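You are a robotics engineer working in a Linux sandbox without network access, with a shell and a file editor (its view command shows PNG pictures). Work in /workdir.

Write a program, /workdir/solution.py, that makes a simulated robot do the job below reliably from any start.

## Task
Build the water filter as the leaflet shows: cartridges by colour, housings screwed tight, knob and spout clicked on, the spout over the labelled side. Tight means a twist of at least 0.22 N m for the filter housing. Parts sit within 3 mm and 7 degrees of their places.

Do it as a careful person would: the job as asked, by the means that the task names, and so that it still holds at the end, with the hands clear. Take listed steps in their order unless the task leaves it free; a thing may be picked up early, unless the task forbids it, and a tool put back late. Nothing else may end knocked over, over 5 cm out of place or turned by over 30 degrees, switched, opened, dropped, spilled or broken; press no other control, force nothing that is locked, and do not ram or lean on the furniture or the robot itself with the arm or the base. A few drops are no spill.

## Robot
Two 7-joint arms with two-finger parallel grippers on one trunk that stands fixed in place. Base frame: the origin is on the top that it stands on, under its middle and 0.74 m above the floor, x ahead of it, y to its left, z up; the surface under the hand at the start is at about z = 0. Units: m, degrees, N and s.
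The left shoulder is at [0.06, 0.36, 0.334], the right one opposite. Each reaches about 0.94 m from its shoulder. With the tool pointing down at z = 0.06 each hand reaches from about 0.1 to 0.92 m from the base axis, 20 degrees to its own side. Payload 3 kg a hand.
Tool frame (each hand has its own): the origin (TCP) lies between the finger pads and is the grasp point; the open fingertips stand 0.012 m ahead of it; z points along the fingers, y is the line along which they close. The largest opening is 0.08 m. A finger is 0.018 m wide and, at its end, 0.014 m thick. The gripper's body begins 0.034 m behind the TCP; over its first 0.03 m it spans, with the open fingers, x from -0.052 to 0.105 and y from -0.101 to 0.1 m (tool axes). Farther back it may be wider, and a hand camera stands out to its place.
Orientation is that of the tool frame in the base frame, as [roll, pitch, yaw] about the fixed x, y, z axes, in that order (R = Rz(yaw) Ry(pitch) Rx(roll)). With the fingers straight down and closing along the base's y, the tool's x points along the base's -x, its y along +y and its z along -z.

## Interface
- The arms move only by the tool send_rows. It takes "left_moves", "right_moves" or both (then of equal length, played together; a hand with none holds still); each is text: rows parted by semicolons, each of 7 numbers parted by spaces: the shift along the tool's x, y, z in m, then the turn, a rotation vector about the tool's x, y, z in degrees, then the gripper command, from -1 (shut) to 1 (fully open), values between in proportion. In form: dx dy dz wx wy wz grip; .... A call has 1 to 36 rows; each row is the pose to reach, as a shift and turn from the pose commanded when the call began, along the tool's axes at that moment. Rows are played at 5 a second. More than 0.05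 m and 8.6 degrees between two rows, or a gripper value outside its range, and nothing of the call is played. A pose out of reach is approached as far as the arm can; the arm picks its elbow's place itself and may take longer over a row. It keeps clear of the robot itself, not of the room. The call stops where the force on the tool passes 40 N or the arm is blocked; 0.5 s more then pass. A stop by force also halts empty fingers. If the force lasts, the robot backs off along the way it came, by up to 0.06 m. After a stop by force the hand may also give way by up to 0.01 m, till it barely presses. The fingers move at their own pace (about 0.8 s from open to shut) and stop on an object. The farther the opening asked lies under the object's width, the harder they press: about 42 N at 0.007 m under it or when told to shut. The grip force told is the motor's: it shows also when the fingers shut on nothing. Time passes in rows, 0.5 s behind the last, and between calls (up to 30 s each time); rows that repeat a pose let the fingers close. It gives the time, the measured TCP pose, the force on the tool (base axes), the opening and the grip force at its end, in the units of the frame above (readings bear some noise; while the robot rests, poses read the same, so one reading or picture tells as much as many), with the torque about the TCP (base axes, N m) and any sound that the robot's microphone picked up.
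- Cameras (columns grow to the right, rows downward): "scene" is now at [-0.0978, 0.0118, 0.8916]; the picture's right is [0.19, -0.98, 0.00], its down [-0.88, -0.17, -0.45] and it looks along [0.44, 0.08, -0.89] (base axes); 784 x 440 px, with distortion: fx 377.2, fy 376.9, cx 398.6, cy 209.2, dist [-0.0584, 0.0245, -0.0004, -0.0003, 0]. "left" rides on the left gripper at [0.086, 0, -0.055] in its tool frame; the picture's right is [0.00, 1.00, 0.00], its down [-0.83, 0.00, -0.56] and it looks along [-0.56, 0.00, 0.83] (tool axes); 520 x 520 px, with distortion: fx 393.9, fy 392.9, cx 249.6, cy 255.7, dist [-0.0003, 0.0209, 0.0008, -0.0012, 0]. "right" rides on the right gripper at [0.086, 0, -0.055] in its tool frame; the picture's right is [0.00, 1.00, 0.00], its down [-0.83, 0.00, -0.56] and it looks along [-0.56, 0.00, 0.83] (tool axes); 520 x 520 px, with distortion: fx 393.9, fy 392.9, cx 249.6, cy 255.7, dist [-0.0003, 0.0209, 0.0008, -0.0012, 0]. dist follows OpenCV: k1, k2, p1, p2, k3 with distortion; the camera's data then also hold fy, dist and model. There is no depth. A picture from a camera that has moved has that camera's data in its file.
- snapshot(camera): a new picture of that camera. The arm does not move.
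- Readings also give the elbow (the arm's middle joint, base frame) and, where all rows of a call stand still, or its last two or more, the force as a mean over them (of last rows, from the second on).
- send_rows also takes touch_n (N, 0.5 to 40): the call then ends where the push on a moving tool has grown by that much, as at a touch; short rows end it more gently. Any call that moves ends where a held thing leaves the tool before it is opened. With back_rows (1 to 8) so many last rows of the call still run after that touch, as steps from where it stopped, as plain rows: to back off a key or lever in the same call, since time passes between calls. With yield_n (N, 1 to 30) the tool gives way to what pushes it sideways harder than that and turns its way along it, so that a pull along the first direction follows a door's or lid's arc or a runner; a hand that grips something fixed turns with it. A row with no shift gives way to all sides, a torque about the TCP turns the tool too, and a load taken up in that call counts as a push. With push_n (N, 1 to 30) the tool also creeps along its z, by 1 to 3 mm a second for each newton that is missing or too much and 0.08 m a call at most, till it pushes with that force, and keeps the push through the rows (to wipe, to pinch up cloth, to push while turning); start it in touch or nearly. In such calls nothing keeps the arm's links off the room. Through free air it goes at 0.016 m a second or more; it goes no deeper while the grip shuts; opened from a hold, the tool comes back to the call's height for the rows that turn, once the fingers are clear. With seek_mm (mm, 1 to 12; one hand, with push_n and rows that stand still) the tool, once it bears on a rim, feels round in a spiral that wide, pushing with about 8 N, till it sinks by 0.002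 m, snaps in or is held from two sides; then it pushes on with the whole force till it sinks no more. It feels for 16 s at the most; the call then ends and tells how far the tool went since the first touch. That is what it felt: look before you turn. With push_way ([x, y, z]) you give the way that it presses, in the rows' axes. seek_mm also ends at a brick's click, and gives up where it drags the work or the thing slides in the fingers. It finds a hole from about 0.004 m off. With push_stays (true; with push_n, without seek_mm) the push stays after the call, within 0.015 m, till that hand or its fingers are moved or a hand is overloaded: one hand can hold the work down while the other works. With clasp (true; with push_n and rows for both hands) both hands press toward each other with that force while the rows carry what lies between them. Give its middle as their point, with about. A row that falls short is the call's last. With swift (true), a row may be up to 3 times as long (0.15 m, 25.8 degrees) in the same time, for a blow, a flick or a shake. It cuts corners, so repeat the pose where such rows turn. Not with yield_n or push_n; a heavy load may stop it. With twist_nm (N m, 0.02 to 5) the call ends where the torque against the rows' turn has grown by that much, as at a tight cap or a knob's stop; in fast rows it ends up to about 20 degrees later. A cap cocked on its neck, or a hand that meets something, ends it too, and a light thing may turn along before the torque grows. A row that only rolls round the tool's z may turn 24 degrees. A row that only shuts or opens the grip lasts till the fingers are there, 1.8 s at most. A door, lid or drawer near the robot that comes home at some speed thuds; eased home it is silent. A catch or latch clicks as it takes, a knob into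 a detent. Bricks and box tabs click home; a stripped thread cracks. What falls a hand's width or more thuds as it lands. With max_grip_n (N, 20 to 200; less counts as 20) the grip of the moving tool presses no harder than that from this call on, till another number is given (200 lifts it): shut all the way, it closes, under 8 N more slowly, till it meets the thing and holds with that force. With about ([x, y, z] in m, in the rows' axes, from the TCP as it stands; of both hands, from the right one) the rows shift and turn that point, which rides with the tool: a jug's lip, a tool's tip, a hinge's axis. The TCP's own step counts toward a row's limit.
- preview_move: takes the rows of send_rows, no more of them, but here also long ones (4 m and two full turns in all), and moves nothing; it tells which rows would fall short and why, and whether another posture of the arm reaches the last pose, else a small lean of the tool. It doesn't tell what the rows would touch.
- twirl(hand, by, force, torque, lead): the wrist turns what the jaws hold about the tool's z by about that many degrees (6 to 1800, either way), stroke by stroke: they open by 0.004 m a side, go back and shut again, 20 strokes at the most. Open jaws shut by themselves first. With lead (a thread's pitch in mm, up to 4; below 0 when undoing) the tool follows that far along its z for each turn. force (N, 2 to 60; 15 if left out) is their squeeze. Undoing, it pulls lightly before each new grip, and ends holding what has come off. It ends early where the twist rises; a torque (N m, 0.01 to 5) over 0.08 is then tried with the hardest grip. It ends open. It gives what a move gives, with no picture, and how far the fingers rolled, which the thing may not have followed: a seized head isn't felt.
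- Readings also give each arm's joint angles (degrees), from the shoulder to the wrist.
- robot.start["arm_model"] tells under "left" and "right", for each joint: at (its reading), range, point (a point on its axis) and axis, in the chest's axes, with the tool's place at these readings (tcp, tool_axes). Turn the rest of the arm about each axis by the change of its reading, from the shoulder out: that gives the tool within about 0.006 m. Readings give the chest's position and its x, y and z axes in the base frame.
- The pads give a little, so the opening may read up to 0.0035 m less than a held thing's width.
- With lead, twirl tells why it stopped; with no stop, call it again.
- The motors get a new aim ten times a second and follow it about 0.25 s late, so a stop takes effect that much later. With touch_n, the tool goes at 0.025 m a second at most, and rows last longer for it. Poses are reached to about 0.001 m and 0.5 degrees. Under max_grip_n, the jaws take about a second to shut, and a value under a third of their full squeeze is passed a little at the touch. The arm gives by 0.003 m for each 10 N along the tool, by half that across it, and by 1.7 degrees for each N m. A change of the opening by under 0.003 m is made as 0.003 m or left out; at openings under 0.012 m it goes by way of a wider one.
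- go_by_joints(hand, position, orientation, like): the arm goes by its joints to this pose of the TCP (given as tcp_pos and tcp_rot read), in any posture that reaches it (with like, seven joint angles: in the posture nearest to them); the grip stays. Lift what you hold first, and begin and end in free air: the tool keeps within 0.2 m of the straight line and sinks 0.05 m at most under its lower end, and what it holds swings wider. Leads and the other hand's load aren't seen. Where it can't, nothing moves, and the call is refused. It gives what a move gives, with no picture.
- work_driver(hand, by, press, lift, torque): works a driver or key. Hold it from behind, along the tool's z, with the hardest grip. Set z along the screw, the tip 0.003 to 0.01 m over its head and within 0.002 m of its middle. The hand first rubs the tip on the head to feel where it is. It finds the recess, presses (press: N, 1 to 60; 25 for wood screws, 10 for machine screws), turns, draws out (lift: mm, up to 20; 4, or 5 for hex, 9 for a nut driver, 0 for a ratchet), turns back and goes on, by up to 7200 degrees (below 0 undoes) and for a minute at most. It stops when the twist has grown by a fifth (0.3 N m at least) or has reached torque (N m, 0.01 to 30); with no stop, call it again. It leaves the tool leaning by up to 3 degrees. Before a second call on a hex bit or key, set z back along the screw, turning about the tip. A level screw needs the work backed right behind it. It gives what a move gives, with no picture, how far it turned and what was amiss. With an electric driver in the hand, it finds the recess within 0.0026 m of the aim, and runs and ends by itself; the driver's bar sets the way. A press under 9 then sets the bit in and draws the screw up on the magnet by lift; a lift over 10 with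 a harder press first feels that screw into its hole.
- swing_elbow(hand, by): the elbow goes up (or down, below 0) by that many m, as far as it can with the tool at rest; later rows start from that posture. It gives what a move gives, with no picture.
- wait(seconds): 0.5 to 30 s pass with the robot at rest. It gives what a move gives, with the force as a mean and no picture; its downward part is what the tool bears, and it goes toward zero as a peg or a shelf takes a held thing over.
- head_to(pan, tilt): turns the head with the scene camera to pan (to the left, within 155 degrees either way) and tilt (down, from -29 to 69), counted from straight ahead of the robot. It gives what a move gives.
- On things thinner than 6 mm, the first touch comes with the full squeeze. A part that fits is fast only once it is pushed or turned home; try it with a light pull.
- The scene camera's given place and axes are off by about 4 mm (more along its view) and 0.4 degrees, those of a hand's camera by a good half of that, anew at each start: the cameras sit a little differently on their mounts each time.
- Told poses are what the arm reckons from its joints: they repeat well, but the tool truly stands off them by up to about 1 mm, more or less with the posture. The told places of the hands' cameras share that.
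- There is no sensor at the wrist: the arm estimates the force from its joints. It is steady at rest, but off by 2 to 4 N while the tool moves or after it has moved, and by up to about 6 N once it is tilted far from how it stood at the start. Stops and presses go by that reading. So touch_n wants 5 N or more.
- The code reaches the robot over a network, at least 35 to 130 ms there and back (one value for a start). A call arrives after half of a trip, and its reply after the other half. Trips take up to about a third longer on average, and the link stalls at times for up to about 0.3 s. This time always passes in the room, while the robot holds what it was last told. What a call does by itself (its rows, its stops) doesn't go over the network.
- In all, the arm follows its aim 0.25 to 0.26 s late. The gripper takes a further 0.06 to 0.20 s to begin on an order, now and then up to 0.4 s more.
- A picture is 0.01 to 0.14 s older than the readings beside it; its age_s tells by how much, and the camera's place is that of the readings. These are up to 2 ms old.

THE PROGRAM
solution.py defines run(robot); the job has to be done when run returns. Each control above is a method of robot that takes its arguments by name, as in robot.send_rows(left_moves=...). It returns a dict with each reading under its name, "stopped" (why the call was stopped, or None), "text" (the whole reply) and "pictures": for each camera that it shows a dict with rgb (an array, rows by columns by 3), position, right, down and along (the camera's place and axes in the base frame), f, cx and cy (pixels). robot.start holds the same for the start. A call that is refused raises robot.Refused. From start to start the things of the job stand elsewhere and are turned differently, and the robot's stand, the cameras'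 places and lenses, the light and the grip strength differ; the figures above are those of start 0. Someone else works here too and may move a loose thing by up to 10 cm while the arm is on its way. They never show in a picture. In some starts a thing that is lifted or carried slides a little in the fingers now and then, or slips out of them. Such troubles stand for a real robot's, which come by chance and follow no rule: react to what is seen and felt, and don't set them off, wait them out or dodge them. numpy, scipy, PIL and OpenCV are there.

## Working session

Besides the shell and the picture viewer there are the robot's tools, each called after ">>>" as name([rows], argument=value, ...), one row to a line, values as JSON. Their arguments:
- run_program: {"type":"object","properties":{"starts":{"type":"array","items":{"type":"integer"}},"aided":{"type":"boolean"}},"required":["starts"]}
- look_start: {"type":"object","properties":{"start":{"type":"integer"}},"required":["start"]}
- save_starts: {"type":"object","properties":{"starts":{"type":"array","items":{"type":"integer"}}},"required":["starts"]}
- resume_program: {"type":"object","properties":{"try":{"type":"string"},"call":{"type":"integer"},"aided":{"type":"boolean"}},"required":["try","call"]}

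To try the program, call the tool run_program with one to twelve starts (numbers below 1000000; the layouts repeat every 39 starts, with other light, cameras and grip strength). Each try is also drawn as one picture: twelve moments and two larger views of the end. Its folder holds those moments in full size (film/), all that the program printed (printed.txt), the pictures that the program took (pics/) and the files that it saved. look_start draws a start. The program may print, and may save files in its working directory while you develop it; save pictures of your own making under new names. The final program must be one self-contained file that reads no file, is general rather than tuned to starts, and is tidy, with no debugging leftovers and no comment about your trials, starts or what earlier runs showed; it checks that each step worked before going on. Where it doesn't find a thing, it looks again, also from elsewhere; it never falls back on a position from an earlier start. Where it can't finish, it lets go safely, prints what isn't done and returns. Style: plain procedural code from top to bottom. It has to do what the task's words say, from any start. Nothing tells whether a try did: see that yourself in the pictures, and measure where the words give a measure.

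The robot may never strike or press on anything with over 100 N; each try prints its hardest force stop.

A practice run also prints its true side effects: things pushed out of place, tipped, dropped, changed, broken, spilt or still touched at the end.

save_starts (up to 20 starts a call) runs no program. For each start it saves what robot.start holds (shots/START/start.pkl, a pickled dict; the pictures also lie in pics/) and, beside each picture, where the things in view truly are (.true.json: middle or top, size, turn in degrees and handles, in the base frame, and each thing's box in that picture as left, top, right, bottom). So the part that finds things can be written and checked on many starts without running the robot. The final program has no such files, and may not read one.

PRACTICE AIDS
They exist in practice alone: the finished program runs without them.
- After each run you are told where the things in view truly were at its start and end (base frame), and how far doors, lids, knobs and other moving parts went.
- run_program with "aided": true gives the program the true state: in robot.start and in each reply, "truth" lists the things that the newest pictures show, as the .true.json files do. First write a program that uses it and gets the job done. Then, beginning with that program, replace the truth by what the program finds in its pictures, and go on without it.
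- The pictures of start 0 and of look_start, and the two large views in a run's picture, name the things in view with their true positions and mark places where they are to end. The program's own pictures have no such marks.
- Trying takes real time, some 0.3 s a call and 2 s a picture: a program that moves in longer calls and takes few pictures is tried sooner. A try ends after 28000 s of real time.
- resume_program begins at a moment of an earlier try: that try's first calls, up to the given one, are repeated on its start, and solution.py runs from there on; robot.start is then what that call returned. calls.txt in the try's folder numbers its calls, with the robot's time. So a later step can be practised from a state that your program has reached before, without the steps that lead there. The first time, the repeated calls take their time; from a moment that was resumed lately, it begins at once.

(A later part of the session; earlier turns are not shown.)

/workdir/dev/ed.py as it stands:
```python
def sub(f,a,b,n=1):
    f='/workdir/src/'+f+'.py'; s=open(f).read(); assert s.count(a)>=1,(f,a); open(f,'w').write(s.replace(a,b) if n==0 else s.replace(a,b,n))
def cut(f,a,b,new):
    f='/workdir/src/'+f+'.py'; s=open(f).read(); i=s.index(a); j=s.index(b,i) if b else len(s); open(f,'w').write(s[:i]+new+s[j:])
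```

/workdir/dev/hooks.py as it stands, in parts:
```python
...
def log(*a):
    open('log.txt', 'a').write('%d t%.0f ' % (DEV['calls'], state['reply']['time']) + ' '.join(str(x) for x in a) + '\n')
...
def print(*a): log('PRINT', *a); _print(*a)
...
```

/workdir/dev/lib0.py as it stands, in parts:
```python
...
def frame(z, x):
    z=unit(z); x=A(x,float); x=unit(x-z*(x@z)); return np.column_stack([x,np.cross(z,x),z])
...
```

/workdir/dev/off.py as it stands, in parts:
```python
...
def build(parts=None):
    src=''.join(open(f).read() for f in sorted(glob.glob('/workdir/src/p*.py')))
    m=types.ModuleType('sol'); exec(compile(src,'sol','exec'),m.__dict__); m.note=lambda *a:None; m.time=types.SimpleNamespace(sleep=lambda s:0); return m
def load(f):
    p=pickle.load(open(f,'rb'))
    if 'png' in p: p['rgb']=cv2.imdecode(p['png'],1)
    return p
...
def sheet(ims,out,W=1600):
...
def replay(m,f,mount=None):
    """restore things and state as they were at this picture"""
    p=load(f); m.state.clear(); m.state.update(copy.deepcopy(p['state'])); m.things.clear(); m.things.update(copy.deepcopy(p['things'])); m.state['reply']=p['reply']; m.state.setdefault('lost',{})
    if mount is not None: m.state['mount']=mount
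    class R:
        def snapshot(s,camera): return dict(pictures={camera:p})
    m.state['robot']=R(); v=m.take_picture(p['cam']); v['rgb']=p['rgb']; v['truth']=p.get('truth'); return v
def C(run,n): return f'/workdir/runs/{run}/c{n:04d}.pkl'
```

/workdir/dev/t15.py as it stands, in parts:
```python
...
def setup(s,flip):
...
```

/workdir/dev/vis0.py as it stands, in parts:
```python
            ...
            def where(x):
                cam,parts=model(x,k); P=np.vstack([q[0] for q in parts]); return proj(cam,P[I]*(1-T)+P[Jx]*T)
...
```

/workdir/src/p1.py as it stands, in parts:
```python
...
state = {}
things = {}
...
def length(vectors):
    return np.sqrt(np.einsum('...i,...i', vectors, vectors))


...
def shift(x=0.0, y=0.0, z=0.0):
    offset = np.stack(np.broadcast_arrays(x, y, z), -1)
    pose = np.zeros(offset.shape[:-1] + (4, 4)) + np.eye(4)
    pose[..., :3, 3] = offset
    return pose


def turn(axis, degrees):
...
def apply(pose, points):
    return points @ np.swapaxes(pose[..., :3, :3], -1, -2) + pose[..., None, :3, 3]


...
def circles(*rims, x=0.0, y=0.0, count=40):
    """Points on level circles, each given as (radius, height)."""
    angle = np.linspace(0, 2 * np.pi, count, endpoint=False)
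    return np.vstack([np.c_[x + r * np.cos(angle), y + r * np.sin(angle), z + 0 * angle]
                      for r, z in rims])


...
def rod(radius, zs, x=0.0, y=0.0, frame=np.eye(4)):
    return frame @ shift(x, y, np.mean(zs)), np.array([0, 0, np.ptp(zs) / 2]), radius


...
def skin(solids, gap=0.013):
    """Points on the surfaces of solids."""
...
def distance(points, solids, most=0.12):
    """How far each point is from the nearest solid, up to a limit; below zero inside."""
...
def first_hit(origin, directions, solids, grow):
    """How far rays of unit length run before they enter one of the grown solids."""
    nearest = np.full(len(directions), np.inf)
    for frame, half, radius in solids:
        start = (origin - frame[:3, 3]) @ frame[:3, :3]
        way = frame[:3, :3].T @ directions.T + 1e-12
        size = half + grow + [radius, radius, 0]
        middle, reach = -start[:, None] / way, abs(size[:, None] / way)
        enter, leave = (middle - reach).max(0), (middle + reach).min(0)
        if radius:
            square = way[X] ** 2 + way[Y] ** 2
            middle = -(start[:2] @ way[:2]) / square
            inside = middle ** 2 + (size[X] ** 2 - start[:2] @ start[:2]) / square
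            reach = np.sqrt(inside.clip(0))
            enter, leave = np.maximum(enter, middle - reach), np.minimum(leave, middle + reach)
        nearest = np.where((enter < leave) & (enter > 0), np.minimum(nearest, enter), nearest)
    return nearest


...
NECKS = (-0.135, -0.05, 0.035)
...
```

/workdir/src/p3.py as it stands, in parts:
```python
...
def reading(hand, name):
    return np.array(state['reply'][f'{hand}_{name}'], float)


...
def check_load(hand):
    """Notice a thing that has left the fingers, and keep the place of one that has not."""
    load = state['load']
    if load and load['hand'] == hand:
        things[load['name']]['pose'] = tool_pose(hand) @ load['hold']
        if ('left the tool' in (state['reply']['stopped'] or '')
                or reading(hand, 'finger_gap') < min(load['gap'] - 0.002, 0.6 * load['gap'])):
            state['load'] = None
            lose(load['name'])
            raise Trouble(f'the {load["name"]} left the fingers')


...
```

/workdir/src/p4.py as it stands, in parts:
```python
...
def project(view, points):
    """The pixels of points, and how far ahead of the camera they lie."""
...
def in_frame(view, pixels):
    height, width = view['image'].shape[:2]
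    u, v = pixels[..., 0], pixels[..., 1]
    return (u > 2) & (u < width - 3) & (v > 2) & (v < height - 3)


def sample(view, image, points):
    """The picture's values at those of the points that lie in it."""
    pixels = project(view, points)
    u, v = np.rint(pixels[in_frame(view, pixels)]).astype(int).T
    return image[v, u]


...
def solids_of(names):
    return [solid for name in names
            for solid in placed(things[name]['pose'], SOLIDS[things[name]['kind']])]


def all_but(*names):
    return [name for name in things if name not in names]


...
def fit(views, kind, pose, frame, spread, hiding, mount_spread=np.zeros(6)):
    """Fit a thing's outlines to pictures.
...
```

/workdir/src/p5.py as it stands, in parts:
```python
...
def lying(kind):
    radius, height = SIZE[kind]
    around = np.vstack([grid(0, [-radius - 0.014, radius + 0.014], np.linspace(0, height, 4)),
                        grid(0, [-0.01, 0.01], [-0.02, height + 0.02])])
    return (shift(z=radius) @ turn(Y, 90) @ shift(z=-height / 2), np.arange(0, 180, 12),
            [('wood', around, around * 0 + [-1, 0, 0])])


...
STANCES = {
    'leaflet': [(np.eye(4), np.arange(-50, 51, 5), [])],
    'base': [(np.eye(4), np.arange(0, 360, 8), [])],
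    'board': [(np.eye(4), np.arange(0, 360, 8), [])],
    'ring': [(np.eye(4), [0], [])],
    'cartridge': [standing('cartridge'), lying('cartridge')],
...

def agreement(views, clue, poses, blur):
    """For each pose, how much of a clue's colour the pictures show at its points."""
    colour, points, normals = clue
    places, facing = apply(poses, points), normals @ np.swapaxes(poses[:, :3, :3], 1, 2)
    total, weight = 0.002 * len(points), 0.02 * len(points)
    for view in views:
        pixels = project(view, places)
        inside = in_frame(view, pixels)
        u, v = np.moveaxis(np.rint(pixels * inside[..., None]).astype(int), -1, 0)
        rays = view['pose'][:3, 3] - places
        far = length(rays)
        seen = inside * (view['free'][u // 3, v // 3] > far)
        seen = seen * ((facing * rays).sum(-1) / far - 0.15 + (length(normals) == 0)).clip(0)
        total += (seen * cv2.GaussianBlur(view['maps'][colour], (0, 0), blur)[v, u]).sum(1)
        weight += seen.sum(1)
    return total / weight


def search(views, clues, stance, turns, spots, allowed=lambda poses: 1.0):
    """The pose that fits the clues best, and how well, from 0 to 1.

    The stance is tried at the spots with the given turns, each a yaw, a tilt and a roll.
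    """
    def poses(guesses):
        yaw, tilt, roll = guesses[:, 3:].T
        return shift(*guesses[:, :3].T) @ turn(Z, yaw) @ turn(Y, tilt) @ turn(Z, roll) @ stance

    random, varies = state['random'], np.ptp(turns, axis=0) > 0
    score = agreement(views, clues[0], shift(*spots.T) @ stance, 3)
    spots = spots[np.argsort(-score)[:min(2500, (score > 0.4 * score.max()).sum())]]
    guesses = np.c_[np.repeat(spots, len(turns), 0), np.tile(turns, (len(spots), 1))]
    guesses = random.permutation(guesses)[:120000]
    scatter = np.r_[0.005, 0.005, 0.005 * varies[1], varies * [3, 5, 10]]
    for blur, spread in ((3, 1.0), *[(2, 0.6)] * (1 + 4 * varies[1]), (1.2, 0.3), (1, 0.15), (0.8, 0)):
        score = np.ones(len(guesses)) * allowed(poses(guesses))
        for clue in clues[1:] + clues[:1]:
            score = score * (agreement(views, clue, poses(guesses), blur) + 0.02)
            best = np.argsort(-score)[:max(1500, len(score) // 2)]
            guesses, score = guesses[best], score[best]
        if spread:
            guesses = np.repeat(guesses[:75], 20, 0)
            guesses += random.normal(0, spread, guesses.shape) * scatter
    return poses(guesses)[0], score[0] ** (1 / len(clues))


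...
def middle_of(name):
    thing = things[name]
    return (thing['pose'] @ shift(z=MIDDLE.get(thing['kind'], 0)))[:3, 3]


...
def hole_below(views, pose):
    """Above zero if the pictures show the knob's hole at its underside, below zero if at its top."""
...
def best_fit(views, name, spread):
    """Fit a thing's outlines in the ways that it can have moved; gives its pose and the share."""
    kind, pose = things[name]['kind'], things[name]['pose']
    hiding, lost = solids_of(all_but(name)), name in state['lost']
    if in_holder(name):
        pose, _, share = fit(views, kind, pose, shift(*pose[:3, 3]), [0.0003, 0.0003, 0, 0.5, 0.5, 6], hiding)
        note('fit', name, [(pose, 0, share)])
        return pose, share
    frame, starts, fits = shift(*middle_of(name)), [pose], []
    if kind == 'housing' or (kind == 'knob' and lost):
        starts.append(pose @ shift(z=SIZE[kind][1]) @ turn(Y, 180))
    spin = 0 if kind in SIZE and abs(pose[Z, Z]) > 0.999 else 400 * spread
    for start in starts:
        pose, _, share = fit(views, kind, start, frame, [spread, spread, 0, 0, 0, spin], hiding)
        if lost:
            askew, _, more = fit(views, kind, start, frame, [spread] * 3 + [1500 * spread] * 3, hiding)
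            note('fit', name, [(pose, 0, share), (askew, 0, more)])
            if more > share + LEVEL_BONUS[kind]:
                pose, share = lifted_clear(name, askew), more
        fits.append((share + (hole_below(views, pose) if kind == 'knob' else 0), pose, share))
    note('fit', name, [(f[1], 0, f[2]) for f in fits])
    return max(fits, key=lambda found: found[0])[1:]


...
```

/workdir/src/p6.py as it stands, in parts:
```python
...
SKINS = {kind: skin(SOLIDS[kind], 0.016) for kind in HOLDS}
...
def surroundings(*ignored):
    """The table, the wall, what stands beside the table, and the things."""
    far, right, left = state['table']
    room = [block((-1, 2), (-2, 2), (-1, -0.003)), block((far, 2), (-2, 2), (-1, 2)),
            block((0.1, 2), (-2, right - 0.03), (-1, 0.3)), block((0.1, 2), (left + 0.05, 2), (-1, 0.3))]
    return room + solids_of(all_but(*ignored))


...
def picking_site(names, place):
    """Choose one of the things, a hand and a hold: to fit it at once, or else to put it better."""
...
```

```bash
cd /workdir; for s in 67 73; do grep -vE "fit (housing|base|leaflet|board|spout|b[a-z]* cart)| find " runs/027_start$s/log.txt | grep -B9 -A1 "met something" | cut -c1-260; echo ----; done; grep -vE "fit (housing|base|leaflet|board|spout|knob|b[a-z]* cart)| find " runs/027_start73/log.txt | grep -E "PRINT|seat|SITE|survey|hold" | cut -c1-170 | head -50
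```

```text
615 t1144 fit knob | 0.54 err[1.6 0.1 2.2] yaw -0.6/146.0 tilt 0.5/0 | 0.83 err[1.2 -0.1 -0.1] yaw -124.1/146.0 tilt 173.3/0
616 t1147 SITE left knob cost 1.22 lean 160 [0.4308 0.2828 0.0198] [ 136.   40. -116.  154.   28.   51.   68.] 0.0 0.0
619 t1152 fit knob | 0.55 err[-0.0 -2.0 -0.1] yaw -124.2/146.0 tilt 173.3/0 | 0.87 err[0.8 -0.4 -4.6] yaw -65.1/146.0 tilt 178.2/0
619 t1152 fit knob | 0.55 err[1.0 -0.1 -0.1] yaw -0.7/146.0 tilt 6.7/0 | 0.63 err[0.6 -1.0 1.0] yaw 0.7/146.0 tilt 1.2/0
619 t1152 fit knob | 0.87 err[0.8 -0.4 -1.6] yaw -65.1/146.0 tilt 178.2/0 | 0.55 err[1.0 -0.1 -0.1] yaw -0.7/146.0 tilt 6.7/0
622 t1157 fit knob | 0.43 err[-0.1 -2.9 -1.6] yaw -65.1/146.0 tilt 178.2/0 | 0.66 err[0.7 -0.7 -4.2] yaw -42.4/146.0 tilt 179.2/0
622 t1157 fit knob | 0.61 err[0.9 0.1 -1.6] yaw -2.2/146.0 tilt 1.8/0 | 0.70 err[0.8 -0.3 -1.3] yaw -2.0/146.0 tilt 0.2/0
622 t1157 fit knob | 0.66 err[0.7 -0.7 -1.2] yaw -42.4/146.0 tilt 179.2/0 | 0.61 err[0.9 0.1 -1.6] yaw -2.2/146.0 tilt 1.8/0
623 t1157    >> send_rows ['stopped in row 12 (left hand): the force on the tool passed its limit at 40 N (the readings are from after the stop); the commanded pose is now the measured one']
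623 t1161 PRINT Trouble: the hand met something on its way
629 t1169 fit knob | 0.63 err[1.5 -0.1 -1.6] yaw -2.2/146.0 tilt 1.8/0 | 0.65 err[1.1 0.3 -1.2] yaw -2.5/146.0 tilt 4.0/0
----
166 t316 hold ring 2 0.22 0.30 err[-0.3 1.7 168.0] yaw 111.3/-75.0 tilt 1.0/20 change [ 2.1 -0.3  0.4 -0.7  0.3  0. ]
166 t316 PRINT Trouble: the ring 2 has turned in the fingers
171 t321 fit knob | 0.60 err[-1.5 -1.3 0.0] yaw 0.0/161.0 tilt 0.0/0
171 t321 fit ring 3 | 0.80 err[-2.9 -2.2 -0.5] yaw -0.1/-87.0 tilt 0.0/0
171 t321 SITE left ring 2 cost 0.54 lean 0 [0.2449 0.0145 0.037 ] [  62.  -18.   -0.  155.   -0.   43. -142.] 0.0 0.0
174 t332 hold ring 2 0.22 0.34 err[1.8 0.0 162.7] yaw -24.5/-75.0 tilt 13.9/20 change [-2.3  1.   5.7  9.3 10.4 -0. ]
177 t336 hold ring 2 0.34 0.43 err[-7.3 3.1 27.3] yaw -24.2/-75.0 tilt 14.4/20 change [-12.6   0.5  -3.4   8.1  12.   -0. ]
180 t339 over ring 2 true offset [0.1 1.4 9.5] tilt 20 yaw -75.0
182 t340    >> send_rows ['stopped in row 1 (left hand): the force on the tool passed its limit at 40 N (the readings are from after the stop); the commanded pose is now the measured one']
182 t341 PRINT Trouble: the hand met something on its way
188 t350 fit knob | 0.58 err[-1.5 -1.6 0.0] yaw 0.0/161.0 tilt 0.0/0
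----
33 t82 SITE right ring 1 cost 1.28 lean 0 [0.4876 0.0519 0.02  ] [ 42.  11.   1. 121.  -0.  48.  58.] 0.0 0.0
47 t103 PRINT Trouble: test drop of ring 1
64 t129 survey [] [('ring 1', [0.49, 0.048, 0.02], 0)]
65 t146 SITE left ring 1 cost 1.45 lean 0 [0.4898 0.0477 0.02  ] [ 34.   4.  -1. 131.   0.  46.  18.] 0.0 0.0
76 t164 SITE left ring 1 cost 0.44 lean 0 [0.2145 0.0936 0.037 ] [ 60. -30.  -3. 165.  -2.  45. -55.] 0.0 0.0
78 t166 hold ring 1 0.96 0.96 err[0.7 -0.2 -0.5] yaw 66.4/-172.0 tilt 0.3/0 change [-0.4  1.4 -0.4  0.2  0.1 -0. ]
81 t170 hold ring 1 0.96 0.96 err[0.5 -0.2 -0.7] yaw 65.6/-172.0 tilt 0.5/0 change [ 0.4  0.2  0.2  0.2 -0.2  0. ]
88 t177 SITE right ring 1 cost 0.38 lean 0 [0.2128 0.0917 0.037 ] [ 74.  -4.  -3. 139.  -0.  45. -24.] 0.0 0.0
93 t184 seat ring 1 tilted 0.96 flat 0.60 err[0.2 -0.4 1.3] yaw 111.7/-172.0 tilt 17.8/12
93 t184 PRINT Trouble: the ring 1 does not lie in its seat
98 t191 SITE right ring 1 cost 0.51 lean 0 [0.2138 0.0936 0.037 ] [ 67.  -4.   4. 139.   0.  45.  20.] 0.0 0.0
101 t200 seat ring 1 tilted 0.94 flat 0.67 err[-0.2 0.8 0.3] yaw 66.1/-172.0 tilt 15.5/12
102 t203 SITE right ring 1 cost 0.40 lean 0 [0.2115 0.0945 0.037 ] [ 71.  -4.   1. 139.   0.  45. -70.] 0.0 0.0
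115 t222 SITE right ring 1 cost 0.40 lean 0 [0.2115 0.0945 0.037 ] [ 71.  -4.   1. 139.   0.  45. -70.] 0.0 0.0
117 t223 seat ring 1 tilted 0.81 flat 0.93 err[1.7 -1.4 2.9] yaw -68.7/-171.0 tilt 7.5/0
118 t228 SITE right ring 2 cost 1.18 lean 0 [ 0.4948 -0.0374  0.02  ] [ 36.   3.   3. 131.  -0.  46. -51.] 0.0 0.0
128 t243 SITE right ring 2 cost 0.30 lean 0 [0.2422 0.0138 0.037 ] [ 69. -17.  -2. 154.  -1.  43. -44.] 0.0 0.0
130 t244 hold ring 2 0.95 0.95 err[0.0 -0.9 0.2] yaw -68.5/-68.0 tilt 2.9/2 change [ 1.4  1.8  1.1  3.1 -0.8  0. ]
135 t252 PRINT Trouble: test drop of ring 2
152 t280 survey [] [('ring 2', [0.478, 0.135, 0.02], 0)]
153 t296 SITE left ring 2 cost 2.89 lean 0 [0.4783 0.1349 0.02  ] [ 27.  -4.   1. 140.   0.  44. -47.] 0.0 0.0
164 t315 SITE left ring 2 cost 0.40 lean 0 [0.2439 0.0148 0.037 ] [ 61. -18.   1. 155.   1.  43.  -7.] 0.0 0.0
166 t316 hold ring 2 0.22 0.30 err[-0.3 1.7 168.0] yaw 111.3/-75.0 tilt 1.0/20 change [ 2.1 -0.3  0.4 -0.7  0.3  0. ]
166 t316 PRINT Trouble: the ring 2 has turned in the fingers
171 t321 SITE left ring 2 cost 0.54 lean 0 [0.2449 0.0145 0.037 ] [  62.  -18.   -0.  155.   -0.   43. -142.] 0.0 0.0
174 t332 hold ring 2 0.22 0.34 err[1.8 0.0 162.7] yaw -24.5/-75.0 tilt 13.9/20 change [-2.3  1.   5.7  9.3 10.4 -0. ]
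177 t336 hold ring 2 0.34 0.43 err[-7.3 3.1 27.3] yaw -24.2/-75.0 tilt 14.4/20 change [-12.6   0.5  -3.4   8.1  12.   -0. ]
182 t341 PRINT Trouble: the hand met something on its way
188 t350 SITE left ring 2 cost 1.18 lean -23 [0.3475 0.47   0.0285] [-12.   6.   4. 130. -19. 106. -26.] 0.0 0.0
191 t358 hold ring 2 0.19 0.26 err[-131.8 334.0 219.9] yaw -5.6/-87.0 tilt 87.0/0 change [ 0.9 -0.6  0.5 -6.7 -1.4  0. ]
213 t390 survey [] [('ring 2', [0.242, 0.014, 0.046], 24)]
213 t390 SITE right ring 2 cost 0.62 lean 0 [0.2431 0.0144 0.037 ] [ 63. -14.   1. 150.   0.  44. -63.] 0.0 0.0
215 t423 seat ring 2 tilted 0.89 flat 0.55 err[-0.1 -0.1 -1.6] yaw -113.4/-75.0 tilt 18.0/20
216 t426 SITE right ring 2 cost 0.71 lean 0 [0.2424 0.014  0.037 ] [ 67. -14.  -3. 150.  -1.  44. -92.] 0.0 0.0
229 t445 SITE right ring 2 cost 0.71 lean 0 [0.2424 0.014  0.037 ] [ 67. -14.  -3. 150.  -1.  44. -92.] 0.0 0.0
231 t445 seat ring 2 tilted 0.85 flat 0.93 err[1.9 -0.9 2.8] yaw -68.8/-77.0 tilt 7.3/0
232 t452 SITE left ring 3 cost 1.21 lean 0 [0.4806 0.1354 0.02  ] [ 32.  -7.  -3. 144.  -0.  43. -60.] 0.0 0.0
244 t470 SITE left ring 3 cost 0.31 lean 0 [ 0.2735 -0.0657  0.037 ] [ 61.  -7.   4. 144.   1.  43. -65.] 0.0 0.0
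248 t476 PRINT Trouble: test drop of ring 3
264 t499 survey [] [('ring 3', [0.395, 0.013, 0.0], 0)]
265 t516 SITE left ring 3 cost 1.08 lean 0 [0.3953 0.013  0.    ] [ 48.  -7.  -1. 143.  -0.  43. -73.] 0.0 0.0
276 t534 SITE left ring 3 cost 0.48 lean 0 [ 0.2749 -0.0645  0.037 ] [ 61.  -7.   4. 144.   1.  43. -64.] 0.0 0.0
278 t536 hold ring 3 0.97 0.97 err[-0.5 -0.7 -0.7] yaw 51.5/-151.0 tilt 0.6/180 change [-0.2  0.3 -0.3 -0.7 -0.3 -0. ]
281 t540 hold ring 3 0.96 0.95 err[-0.3 -1.2 -0.3] yaw 51.1/-151.0 tilt 0.3/180 change [-0.5 -0.6  0.3 -0.1 -0.1 -0. ]
288 t546 SITE right ring 3 cost 0.36 lean 0 [ 0.2737 -0.0669  0.037 ] [  53.  -24.    0.  160.    0.   44. -102.] 0.0 0.0
293 t553 seat ring 3 tilted 0.71 flat 0.94 err[1.8 -1.1 4.7] yaw -113.1/-151.0 tilt 12.1/180
294 t556 SITE right beige cartridge cost 0.54 lean 0 [0.3953 0.2272 0.    ] [ 61.  24.  -1.  89.   0.  67. -30.] 0.0 0.0
304 t572 SITE right beige cartridge cost 0.20 lean 0 [0.2129 0.093  0.037 ] [ 72. -11.  -0. 134.  -0.  57. -70.] 0.0 0.0
306 t574 hold beige cartridge 0.68 0.66 err[0.4 -0.8 -0.3] yaw -38.7/-162.0 tilt 0.5/0 change [ 1.   0.6  0.4  0.5  0.  -0. ]
309 t578 hold beige cartridge 0.69 0.69 err[0.6 -1.0 -0.3] yaw -38.8/-162.0 tilt 0.3/0 change [-0.9  0.2  0.1 -0.1 -0.1  0. ]
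```

```bash
cd /workdir; sed -n '/^153 t296/,/^166 t316 PRINT/p' runs/027_start73/log.txt | cut -c1-220; python3 - <<'E'
import sys; sys.path.insert(0,'/workdir/dev')
from off import *
for n in (166,174,177):
    p=load(C('027_start73',n)); print(n,{k:v for k,v in p['reply'].items() if k.startswith('left_') and ('gap' in k or 'grip' in k)})
ims=[load(C('027_start73',n))['rgb'][:,:,::-1] for n in (166,)]+[load(C('027_start67',n))['rgb'][:,:,::-1] for n in (510,521)]
sheet(ims,'/tmp/s.png')
E
grep -h "grip .* ring" runs/02[67]*/log.txt | awk '{print $(NF-1), $NF}' | sort | uniq -c | awk '$2>0.01'
```

```text
153 t296 SITE left ring 2 cost 2.89 lean 0 [0.4783 0.1349 0.02  ] [ 27.  -4.   1. 140.   0.  44. -47.] 0.0 0.0
156 t302 fit ring 2 | 0.93 err[0.3 -0.3 -0.5] yaw 0.0/-86.0 tilt 0.0/0 | 0.96 err[0.2 0.2 1.3] yaw -1.7/-86.0 tilt 1.2/0
156 t302 fit ring 2 | 0.93 err[0.3 -0.3 -0.5] yaw 0.0/-86.0 tilt 0.0/0
159 t306 fit ring 2 | 0.85 err[-0.2 0.0 -0.5] yaw 0.0/-86.0 tilt 0.0/0 | 0.89 err[0.3 -0.6 -1.6] yaw -0.2/-86.0 tilt 1.4/0
159 t306 fit ring 2 | 0.85 err[-0.2 0.0 -0.5] yaw 0.0/-86.0 tilt 0.0/0
161 t309 down [-0.5 0.2 3.3] z 0.0363 F [2.0, 0.2, 0.7] M [0.01, 0.05, -0.12] gap 0.0721 0.0
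163 t312 grip left ring 2 z 0.0327 F [2.1, 0.1, 1.2] M [-0.07, 0.0, -0.03] gap 0.0496 2.1
164 t315 SITE left ring 2 cost 0.40 lean 0 [0.2439 0.0148 0.037 ] [ 61. -18.   1. 155.   1.  43.  -7.] 0.0 0.0
166 t316 hold ring 2 0.22 0.30 err[-0.3 1.7 168.0] yaw 111.3/-75.0 tilt 1.0/20 change [ 2.1 -0.3  0.4 -0.7  0.3  0. ]
166 t316 PRINT Trouble: the ring 2 has turned in the fingers
166 {'left_finger_gap': 0.0495, 'left_grip_force': 0.1}
174 {'left_finger_gap': 0.0495, 'left_grip_force': 0.2}
177 {'left_finger_gap': 0.0495, 'left_grip_force': 0.2}
      1 0.0496 2.1
```

View /tmp/s.png

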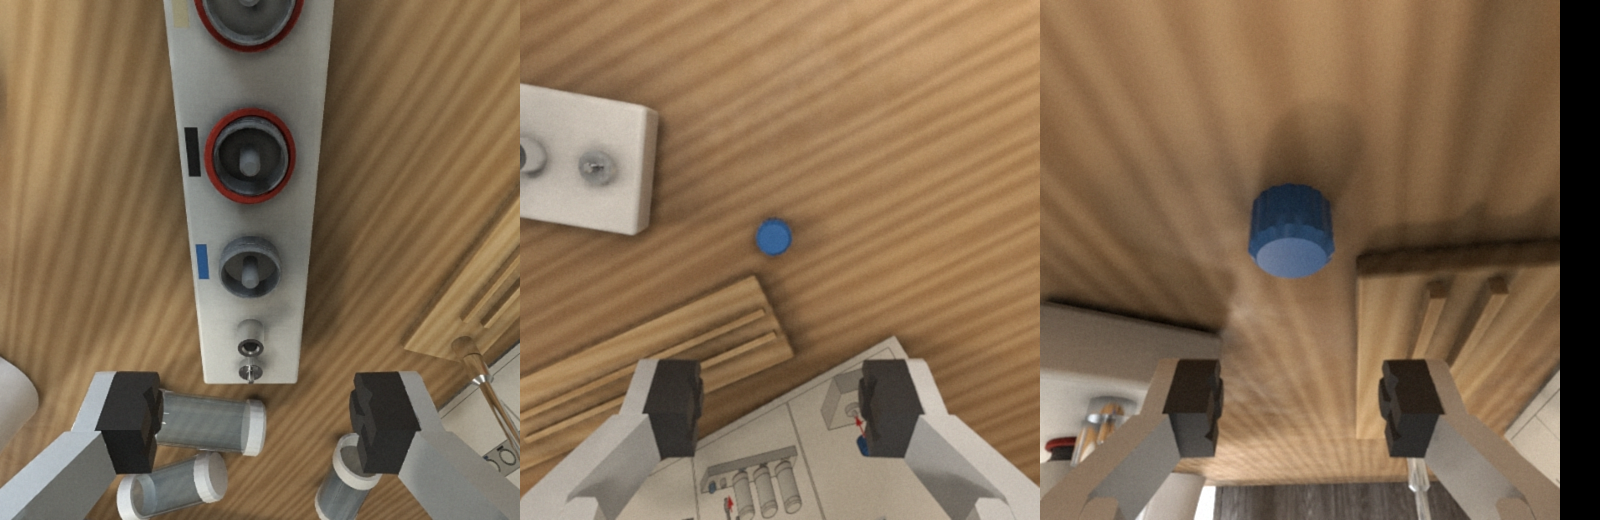

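```bash
cd /workdir; cat > dev/w9.py <<'E'
import sys,re,os; sys.path.insert(0,'/workdir/dev')
from off import *
m=build(); rows=[]; ims=[]
for run in sorted(glob.glob('/workdir/runs/02[3-9]_*')):
    if not os.path.exists(run+'/log.txt'): continue
    txt=open(run+'/log.txt').read()
    if not re.search(r"DROPPED knob|knob left|\('knob'",txt): continue
    for f in sorted(glob.glob(run+'/c*.pkl')):
        p=pickle.load(open(f,'rb')); t=[t for t in p['truth'] or [] if 'knob' in t['name']]
        if not t or 'knob' not in p['state'].get('lost',{}) or (p['state']['load'] or {}).get('name')=='knob': continue
        t=t[0]
        if 3<t['tilt']<177: print(run[-11:],f[-8:-4],'tilted',t); continue
        v=replay(m,f); P=m.shift(*t['centre'])@m.shift(z=-0.01)
        if 'knob' not in m.things: m.things['knob']={'kind':'knob','pose':P,'on':None}
        P,_,s=m.fit([v],'knob',P,m.shift(*t['centre']),[.003,.003,0,0,0,0],m.solids_of(m.all_but('knob')))
        if s<0.2: continue
        face=P@m.shift(z=0.02); ray=v['pose'][:3,3]-face[:3,3]
        light=m.sample(v,v['maps']['light'],m.apply(face,m.circles((0.0012,0),(0.008,0),count=8)))
        if len(light)==16: print(run[-11:],f[-8:-4],p['cam'],t['tilt'],'far %.2f cos %.2f'%(m.length(ray),ray[2]/m.length(ray)),'share %.2f hole %.2f'%(s,light[8:].mean()-light[:8].mean()))
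E
OMP_NUM_THREADS=1 python3 dev/w9.py | cut -c1-150 | awk '{k=$1" "$4; n[k]++; if(n[k]<=14) print}' | head -80
```

```text
027_start67 0494 left 0 far 0.55 cos 0.98 share 0.55 hole -0.00
027_start67 0496 scene 0 far 1.06 cos 0.83 share 0.30 hole -0.12
027_start67 0499 left 0 far 0.57 cos 0.95 share 0.62 hole -0.00
027_start67 0504 right 0 far 0.67 cos 0.80 share 0.80 hole 0.01
027_start67 0510 left 0 far 0.30 cos 0.98 share 0.52 hole 0.02
027_start67 0513 left 0 far 0.27 cos 0.93 share 0.76 hole 0.01
027_start67 0516 left 0 far 0.26 cos 0.92 share 0.60 hole 0.01
027_start67 0518 left 0 far 0.26 cos 0.92 share 0.58 hole 0.01
027_start67 0521 left 0 far 0.12 cos 0.58 share 0.82 hole 0.01
027_start67 0530 left 0 far 0.55 cos 0.98 share 0.55 hole -0.01
027_start67 0532 scene 0 far 1.06 cos 0.83 share 0.24 hole -0.15
027_start67 0539 left 0 far 0.12 cos 0.52 share 0.79 hole -0.00
027_start67 0548 left 0 far 0.55 cos 0.98 share 0.56 hole -0.00
027_start67 0550 scene 0 far 1.06 cos 0.83 share 0.23 hole -0.12
027_start68 0290 left 0 far 0.57 cos 0.94 share 0.51 hole 0.00
027_start68 0300 left 0 far 0.55 cos 0.98 share 0.58 hole 0.02
027_start68 0302 scene 0 far 1.06 cos 0.82 share 0.76 hole 0.02
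027_start68 0305 left 0 far 0.58 cos 0.93 share 0.54 hole -0.00
027_start68 0315 left 0 far 0.55 cos 0.98 share 0.57 hole 0.02
027_start68 0317 scene 0 far 1.06 cos 0.82 share 0.77 hole 0.03
027_start68 0320 left 0 far 0.55 cos 0.95 share 0.56 hole -0.01
027_start68 0325 right 0 far 0.70 cos 0.78 share 0.82 hole 0.01
027_start74 0566 right 0 far 0.60 cos 0.89 share 0.72 hole -0.03
027_start74 0570 left 0 far 0.58 cos 0.93 share 0.76 hole -0.01
027_start74 0575 right 0 far 0.54 cos 1.00 share 0.52 hole -0.03
027_start74 0581 right 0 far 0.60 cos 0.89 share 0.70 hole -0.01
027_start74 0584 right 0 far 0.60 cos 0.89 share 0.70 hole -0.02
027_start74 0587 right 0 far 0.60 cos 0.89 share 0.68 hole -0.02
027_start74 0590 right 0 far 0.60 cos 0.89 share 0.67 hole -0.02
027_start74 0593 right 0 far 0.60 cos 0.89 share 0.69 hole -0.01
```

```bash
cd /workdir; python3 - <<'E'
import glob,pickle,re,os
for run in sorted(glob.glob('/workdir/runs/0[12]*')):
    if not os.path.exists(run+'/log.txt'): continue
    txt=open(run+'/log.txt').read()
    L=sorted(set(re.findall(r'knob \|[^|]*?tilt [\d.]+/(\d+)',txt)+re.findall(r'hold knob.*?tilt [\d.]+/(\d+)',txt)),key=int)
    if L and int(L[-1])>10: print(run,L)
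E
ls dev | tr '\n' ' '
```

```text
D1.pkl data.py e1.py e10.py e11.py e12.py e13.py e14.py e15.py e16.py e17.py e18.py e19.py e2.py e3.py e4.py e5.py e6.py e7.py e8.py e9.py ed.py hooks.py lib0.py mk.sh mont.py o.png off.py t1.py t10.py t11.py t12.py t13.py t14.py t15.py t16.py t17.py t18.py t2.py t3.py t4.py t5.py t6.py t7.py t8.py t9.py truth.py u1.py u2.py u3.py u4.py u5.py u6.py u7.py v1.py v2.py v3.py v4.py v5.py vis0.py w1.py w2.py w3.py w4.py w5.py w6.py w7.py w8.py w9.py x1.py x2.py x3.py yaws.json 
```

```bash
cd /workdir; cp -r src src_bak3; cat > /tmp/prof.py <<'E'
import cProfile,pstats,sys,runpy
sys.argv=['w7.py','027_start72','379']
cProfile.run("runpy.run_path('/workdir/dev/w7.py',run_name='__main__')",'/tmp/prof')
pstats.Stats('/tmp/prof').sort_stats('cumtime').print_stats(22)
E
OMP_NUM_THREADS=1 python3 /tmp/prof.py | cut -c1-150 | grep -v "^$"; cat dev/ed.py
```

```text
027_start72 379 blue cartridge at [0.286, -0.046, 0.019] err [-2.1  0.4 -0.5] tilt 90/90 t55+2 NO PICK 
peak MB 1466
Sun Dec 27 02:39:38 2026    /tmp/prof
         2858170 function calls (2830548 primitive calls) in 59.527 seconds
   Ordered by: cumulative time
   List reduced from 2425 to 22 due to restriction <22>
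   ncalls  tottime  percall  cumtime  percall filename:lineno(function)
    418/1    0.006    0.000   59.529   59.529 {built-in method builtins.exec}
        1    0.000    0.000   59.528   59.528 <string>:1(<module>)
        1    0.000    0.000   59.528   59.528 <frozen runpy>:269(run_path)
        1    0.000    0.000   59.524   59.524 <frozen runpy>:91(_run_module_code)
        1    0.000    0.000   59.524   59.524 <frozen runpy>:65(_run_code)
        1    0.005    0.005   59.524   59.524 /workdir/dev/w7.py:1(<module>)
        1    0.001    0.001   48.851   48.851 sol:1322(find_all)
        1    0.000    0.000   47.581   47.581 sol:931(find)
        5    0.099    0.020   42.707    8.541 sol:755(search)
        1    0.003    0.003   41.234   41.234 sol:911(askew_places)
      164   12.481    0.076   41.198    0.251 sol:737(agreement)
     7301   14.452    0.002   16.764    0.002 sol:440(project)
       20    0.056    0.003    9.123    0.456 sol:575(fit)
       12    0.001    0.000    9.026    0.752 sol:832(best_fit)
     1442    6.831    0.005    8.349    0.006 sol:134(first_hit)
      665    0.345    0.001    6.887    0.010 sol:524(outline_points)
        1    0.000    0.000    6.043    6.043 sol:1297(check_all)
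   202951    6.000    0.000    6.000    0.000 {method 'reduce' of 'numpy.ufunc' objects}
        8    0.000    0.000    5.246    0.656 sol:1280(refit)
     4897    0.015    0.000    4.889    0.001 {method 'sum' of 'numpy.ndarray' objects}
        6    0.000    0.000    3.782    0.630 sol:935(measured)
def sub(f,a,b,n=1):
    f='/workdir/src/'+f+'.py'; s=open(f).read(); assert s.count(a)>=1,(f,a); open(f,'w').write(s.replace(a,b) if n==0 else s.replace(a,b,n))
def cut(f,a,b,new):
    f='/workdir/src/'+f+'.py'; s=open(f).read(); i=s.index(a); j=s.index(b,i) if b else len(s); open(f,'w').write(s[:i]+new+s[j:])
```

```bash
cd /workdir; cat > /tmp/e.py <<'E'
import sys; sys.path.insert(0,'/workdir/dev')
from ed import *
cut('p5','def agreement(','def search(','''def in_batches(function, rows, size):
    return np.concatenate([function(some) for some in np.array_split(rows, len(rows) // size + 1)])


def agreement(views, clue, poses, blur):
    """For each pose, how much of a clue's colour the pictures show at its points."""
    colour, points, normals = clue
    maps = [cv2.GaussianBlur(view['maps'][colour], (0, 0), blur) for view in views]
    bias = (length(normals) == 0) - 0.15

    def score(poses):
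        places, facing = apply(poses, points), normals @ np.swapaxes(poses[:, :3, :3], 1, 2)
        total, weight = 0.002 * len(points), 0.02 * len(points)
        for view, shown in zip(views, maps):
            pixels = project(view, places)
            inside = in_frame(view, pixels)
            u, v = (np.rint(pixels[..., i] * inside).astype(int) for i in (0, 1))
            rays = view['pose'][:3, 3] - places
            far = length(rays)
            seen = (np.einsum('...i,...i', facing, rays) / far + bias).clip(0)
            seen *= inside & (view['free'][u // 3, v // 3] > far)
            total += (seen * shown[v, u]).sum(1)
            weight += seen.sum(1)
        return total / weight

    return in_batches(score, poses, 12000 // len(points))


''')
sub('p5','''    guesses = np.c_[np.repeat(spots, len(turns), 0), np.tile(turns, (len(spots), 1))]
    guesses = random.permutation(guesses)[:120000]
''','''    pairs = random.permutation(len(spots) * len(turns))[:100000]
    guesses = np.c_[spots[pairs // len(turns)], turns[pairs % len(turns)]]
''')
sub('p5','''        score = np.ones(len(guesses)) * allowed(poses(guesses))
        for clue in clues[1:] + clues[:1]:
            score = score * (agreement(views, clue, poses(guesses), blur) + 0.02)
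            best = np.argsort(-score)[:max(1500, len(score) // 2)]
            guesses, score = guesses[best], score[best]
''','''        tried = in_batches(poses, guesses, 2000)
        score = in_batches(allowed, tried, 2000)
        for clue in clues[1:] + clues[:1]:
            score = score * (agreement(views, clue, tried, blur) + 0.02)
            best = np.argsort(-score)[:max(1500, len(score) // 3)]
            guesses, tried, score = guesses[best], tried[best], score[best]
''')
sub('p5','allowed=lambda poses: 1.0','allowed=lambda poses: np.ones(len(poses))')
sub('p5','    return poses(guesses)[0], score','    return tried[0], score')
E
python3 /tmp/e.py; OMP_NUM_THREADS=1 python3 /tmp/prof.py | cut -c1-150 | grep -v "^$" | grep -v runpy
```

```text
027_start72 379 blue cartridge at [0.286, -0.046, 0.019] err [-2.1  0.4 -0.5] tilt 90/90 t29+2 NO PICK 
peak MB 384
Sun Dec 27 02:40:27 2026    /tmp/prof
         3481670 function calls (3454048 primitive calls) in 33.605 seconds
   Ordered by: cumulative time
   List reduced from 2429 to 22 due to restriction <22>
   ncalls  tottime  percall  cumtime  percall filename:lineno(function)
    418/1    0.005    0.000   33.606   33.606 {built-in method builtins.exec}
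        1    0.000    0.000   33.606   33.606 <string>:1(<module>)
        1    0.005    0.005   33.602   33.602 /workdir/dev/w7.py:1(<module>)
        1    0.001    0.001   24.768   24.768 sol:1333(find_all)
        1    0.000    0.000   23.772   23.772 sol:942(find)
        5    0.095    0.019   19.461    3.892 sol:765(search)
      164    0.010    0.000   18.666    0.114 sol:741(agreement)
        1    0.003    0.003   18.528   18.528 sol:922(askew_places)
      238    0.026    0.000   17.980    0.076 sol:737(in_batches)
     2174    5.138    0.002   17.245    0.008 sol:747(score)
       20    0.042    0.002    7.590    0.379 sol:575(fit)
       12    0.001    0.000    7.512    0.626 sol:843(best_fit)
     1442    5.683    0.004    6.881    0.005 sol:134(first_hit)
    21371    5.495    0.000    6.292    0.000 sol:440(project)
      665    0.268    0.000    5.702    0.009 sol:524(outline_points)
        1    0.000    0.000    4.679    4.679 sol:1308(check_all)
        8    0.000    0.000    4.048    0.506 sol:1291(refit)
        6    0.000    0.000    3.467    0.578 sol:946(measured)
```

```bash
cd /workdir; cat > /tmp/e.py <<'E'
import sys; sys.path.insert(0,'/workdir/dev')
from ed import *
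cut('p1','''        start = (origin - frame[:3, 3]) @ frame[:3, :3]
        way =''','''        middle, reach = -start''','''        start, size = origin - frame[:3, 3], half + grow + [radius, radius, 0]
        close = np.flatnonzero(start @ start - (directions @ start) ** 2 < size @ size)
        if not len(close):
            continue
        start, way = start @ frame[:3, :3], frame[:3, :3].T @ directions[close].T + 1e-12
''')
sub('p1','''        nearest = np.where((enter < leave) & (enter > 0), np.minimum(nearest, enter), nearest)
''','''        nearest[close] = np.minimum(nearest[close], np.where((enter < leave) & (enter > 0), enter, np.inf))
''')
sub('p3','''        if ('left the tool' in (state['reply']['stopped'] or '')
''','''        if ('left the tool' in (state['reply']['stopped'] or '') or reading(hand, 'grip_force') < 0.5
''')
sub('p5',"(hole_below(views, pose) if kind == 'knob' else 0)","(5 * hole_below(views, pose) if kind == 'knob' else 0)")
E
python3 /tmp/e.py; OMP_NUM_THREADS=1 python3 /tmp/prof.py | cut -c1-150 | grep -v "^$" | grep -v runpy | head -12; cat dev/t15.py; grep -h "grip " runs/02[67]*/log.txt | awk '{print $5,$6, $NF}' | sed 's/[0-9] / /' | awk '{k=$1; if(!(k in lo)||$NF<lo[k]) lo[k]=$NF} END{for(k in lo) print k, lo[k]}'
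```

```text
027_start72 379 blue cartridge at [0.286, -0.046, 0.019] err [-2.1  0.4 -0.5] tilt 90/90 t31+3 NO PICK 
peak MB 384
Sun Dec 27 02:41:17 2026    /tmp/prof
         3810589 function calls (3782964 primitive calls) in 35.972 seconds
   Ordered by: cumulative time
   List reduced from 2436 to 22 due to restriction <22>
   ncalls  tottime  percall  cumtime  percall filename:lineno(function)
    418/1    0.007    0.000   35.973   35.973 {built-in method builtins.exec}
        1    0.000    0.000   35.973   35.973 <string>:1(<module>)
        1    0.005    0.005   35.969   35.969 /workdir/dev/w7.py:1(<module>)
        1    0.001    0.001   27.046   27.046 sol:1335(find_all)
        1    0.000    0.000   26.763   26.763 sol:944(find)
import sys,time,json; sys.path.insert(0,'dev')
from off import *
m=build(); S,turn=m.shift,m.turn
def truth(s):
    T=[]
    for c in ('scene','left','right'):
        for t in json.load(open(f'shots/{s}/pics/000_{c}.true.json'))['things']:
            if not any(u['name']==t['name'] and u['centre']==t['centre'] for u in T): T.append(t)
    return T
def setup(s,flip):
    reset(m); m.state['whim']=0; st=pickle.load(open(f'shots/{s}/start.pkl','rb')); v=view(m,dict(st['pictures']['scene'],reply=st),'scene'); m.hide(v,v['robot'])
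    m.state['table']=m.table_limits([v]); n={}; Y=json.load(open('dev/yaws.json'))[str(s)]
    add=lambda name,kind,T,on=None: m.things.__setitem__(name,dict(kind=kind,pose=T,on=on))
    for t in truth(s):
        N=t['name']; P=S(*t['centre'][:2])
        def num(k): n[k]=n.get(k,0)+1; return f'{k} {n[k]}'
        if 'leaflet' in N: add('leaflet','leaflet',P@turn(2,t['yaw']+90))
        elif 'filter base' in N: add('base','base',P@turn(2,t['yaw']))
        elif 'ribbed parts board' in N: add('board','board',P@turn(2,t['yaw'])); add('spout','spout',P@turn(2,t['yaw'])@m.HOLDERS['board']@turn(1,3),'board')
        elif 'sealing ring' in N: add(num('ring'),'ring',P@S(z=0.02),'board')
        elif 'cartridge' in N: add({'sed':'beige','car':'black','min':'blue'}[N[:3]]+' cartridge','cartridge',P)
        elif 'valve knob' in N: add('knob','knob',P)
        elif 'filter housing' in N: add(num('housing'),'housing',P@turn(2,t['yaw']+flip+Y.pop(0))@m.lying('housing')[0] if t['tilt']>45 else P)
    m.state['reply']={h+'_joint angles':m.OVERHEAD.copy() for h in m.HANDS}
legs=[]
def travel(h,q):
    o=m.OTHER[h]
    P=m.parked(o,m.tool_at(h,q)[:3,3])
    if abs(m.joints(o)-P).max()>5:
        legs.append(len(m.route(o,P))); m.state['reply'][o+'_joint angles']=P
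    legs.append(len(m.route(h,q))); m.state['reply'][h+'_joint angles']=q
def lean(hold): return round(np.degrees(np.arctan2(hold[0,2],-hold[2,2])))
def job(names,place):
    out=''
    for k in range(3):
        s=m.picking_site(names,place)
        if s['cost']==np.inf: print('[NO PICK]',end=' '); name=names[0]; break
        name,h,hold=s['name'],s['hand'],s['hold']; names=[name]; out+=h[0]+(str(lean(hold)) if lean(hold) else '')+'A'*bool(s['aside'].any())
        travel(h,s['above']); m.state['load']=dict(hand=h,name=name,hold=hold); m.things[name]['on']=None
        s=m.fitting_site(h,name,place,hold)
        if s['cost']<np.inf: travel(h,s['above']); out+='(%.1f)'%s['cost']; break
        s=m.resting_site(h,name,hold,place,True)
        if s['cost']==np.inf: s=m.resting_site(h,name,hold,place,False)
        travel(h,s['above']); m.things[name]['pose']=s['pose']; m.state['load']=None; out+='>' if m.tilt_of(s['pose'])<1 else '_'
    m.state['load']=None; m.things[name].update(pose=m.things['base']['pose']@place,on='base')
    if 'housing' in name:
        s=m.screwing_site(name)
        if s['cost']==np.inf: out+='[NO SCREW]'
        else: travel(s['hand'],s['above']); out+='*'+s['hand'][0]+'%d'%(s['back']+s['ahead'])+('T' if lean(s['hold']) else '')
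    print(out,end=' ')
if __name__=='__main__':
  for s in map(int,sys.argv[2:]):
    setup(s,int(sys.argv[1])); t0=time.time(); print(s,end=': '); legs.clear()
    free=lambda k:sorted([n for n,t in m.things.items() if t['kind']==k and t['on']!='base'],key=lambda n:m.tilt_of(m.things[n]['pose']))
    try:
        for x in m.NECKS: job(free('ring'),S(x,0,0.036))
        print('|',end=' ')
        for x,c in zip(m.NECKS,m.COLOURS): job([c+' cartridge'],S(x,0,0.037))
        print('|',end=' ')
        for x in m.NECKS: job(free('housing'),S(x,0,0.042))
        print('|',end=' ')
        job(['knob'],S(m.STEM,0,0.045)); job(['spout'],S(m.SOCKET,0,0.042)@turn(2,-90))
    except m.Trouble as e: print('TROUBLE',e,end='')
    print('legs',len(legs),sum(legs),'t',round(time.time()-t0),flush=True)
beige 29.7
ring 2.1
spout 29.9
knob 30.3
black 29.7
housing 29.1
blue 29.0
```

```bash
cd /workdir; cat > dev/t19.py <<'E'
"""Monte-Carlo of drop outcomes: t19.py kind n [seed]"""
import sys; sys.path.insert(0,'dev')
from t15 import *
kind=sys.argv[1]; N=int(sys.argv[2]); first=int(sys.argv[3]) if len(sys.argv)>3 else 0
def case(i):
    R=np.random.default_rng(i); setup(i%39,0); k=R.integers(3); B=m.things['base']['pose']
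    order=[(f'ring {j+1}',S(m.NECKS[j],0,.037)) for j in range(3)]+[(c+' cartridge',S(x,0,.037)) for c,x in zip(m.COLOURS,m.NECKS)]+[(f'housing {j+1}',S(m.NECKS[j],0,.042)) for j in range(3)]+[('knob',S(m.STEM,0,.045)),('spout',S(m.SOCKET,0,.042)@turn(2,-90))]
    at={'ring':k,'cartridge':3+k,'housing':6+k,'knob':9,'spout':10}[kind]
    for n,p in order[:at]: m.things[n].update(pose=B@p,on='base')
    name,place=order[at]; a=m.middle_of(name); b=(B@place)[:3,3]; solids=m.surroundings(name)[1:]+m.STAND+[m.rod(0.06,(0,0.3),0.06,y) for y in (-.36,.36)]
    gap=lambda P: m.distance(m.apply(P,m.SKINS[kind]),solids).min()
    while True:
        c=a+(b-a)*R.random()+R.normal(0,0.04,3); yaw=R.uniform(0,360)
        st={'ring':np.eye(4),'knob':np.eye(4),'spout':m.STANCES['spout'][R.integers(2)][0]}.get(kind)
        P=S(*c[:2])@turn(2,yaw)@(st if st is not None else m.lying(kind)[0])
        if gap(P)>0.0005: break
    if st is None:
        d=turn(2,yaw)[:3,1]*0.002
        for _ in range(int(R.exponential(50))):
            if gap(S(*d)@P)<0.0005 or not(0.0<P[0,3] and m.state['table'][1]+.05<P[1,3]<m.state['table'][2]-.05): break
            P=S(*d)@P
    m.things[name].update(pose=P,on=None); m.state['lost'][name]=P[:2,3]
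    near=min(m.all_but(name),key=lambda o:m.distance(m.apply(P,m.SKINS[kind]),m.solids_of([o])).min())
    return name,place,near,gap(P)
def draw(name):
    im=np.full((330,420,3),255,np.uint8); px=lambda p:np.c_[210-p[:,1]*350,290-p[:,0]*350].astype(int)
    for o,t in m.things.items():
        for q in px(m.skin(m.solids_of([o]),0.006)): cv2.circle(im,tuple(map(int,q)),1,(0,0,255) if o==name else (200,200,200) if o=='leaflet' else (0,150,200) if t['kind'] in('board','base') else (90,90,90),-1)
    for y in (-.36,.36): cv2.circle(im,tuple(map(int,px(np.array([[0.06,y]]))[0])),21,(0,0,0),1)
    cv2.circle(im,(210,290),17,(0,0,0),1); return im
if __name__=='__main__':
    bad=[]; ims=[]; t0=time.time()
    for i in (range(first,first+N) if N else map(int,sys.argv[3:])):
        name,place,near,g=case(i)
        s=m.picking_site([name],place)
        if s is m.NO_SITE and hasattr(m,'clearing_site'):
            s=m.clearing_site([name],place)
            if s is not m.NO_SITE: print(' ',i,'clear',s['name'],s.get('way'))
        if s is m.NO_SITE: bad.append(i); im=draw(name); cv2.putText(im,f'{i} {near} {g*1000:.0f}',(5,15),0,.5,(0,0,0)); ims.append(im)
    print(kind,len(bad),'of',N,' '.join(map(str,bad)),'t',round(time.time()-t0))
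    if ims: sheet(ims[:16],f'/tmp/{kind}.png',1680)
E
export OMP_NUM_THREADS=1; (python3 dev/t19.py cartridge 100; python3 dev/t19.py knob 100;  python3 dev/t19.py spout 50) > /tmp/a.txt 2>&1 & (python3 dev/t19.py ring 100; python3 dev/t19.py housing 100) >/tmp/b.txt 2>&1; wait; cat /tmp/a.txt /tmp/b.txt
```

```text
cartridge 33 of 100 1 2 3 4 5 6 7 11 14 20 25 27 32 33 35 36 37 42 43 47 52 57 59 73 74 77 83 84 87 90 91 95 99 t 110
knob 14 of 100 4 7 15 19 21 25 35 44 55 60 66 84 90 99 t 60
spout 33 of 50 0 1 2 4 7 8 9 10 11 13 15 17 18 19 20 22 23 27 29 30 31 32 34 35 37 40 41 43 44 45 46 48 49 t 26
ring 4 of 100 10 32 71 89 t 37
housing 15 of 100 0 10 11 14 23 30 50 60 65 76 80 83 84 86 89 t 121
```

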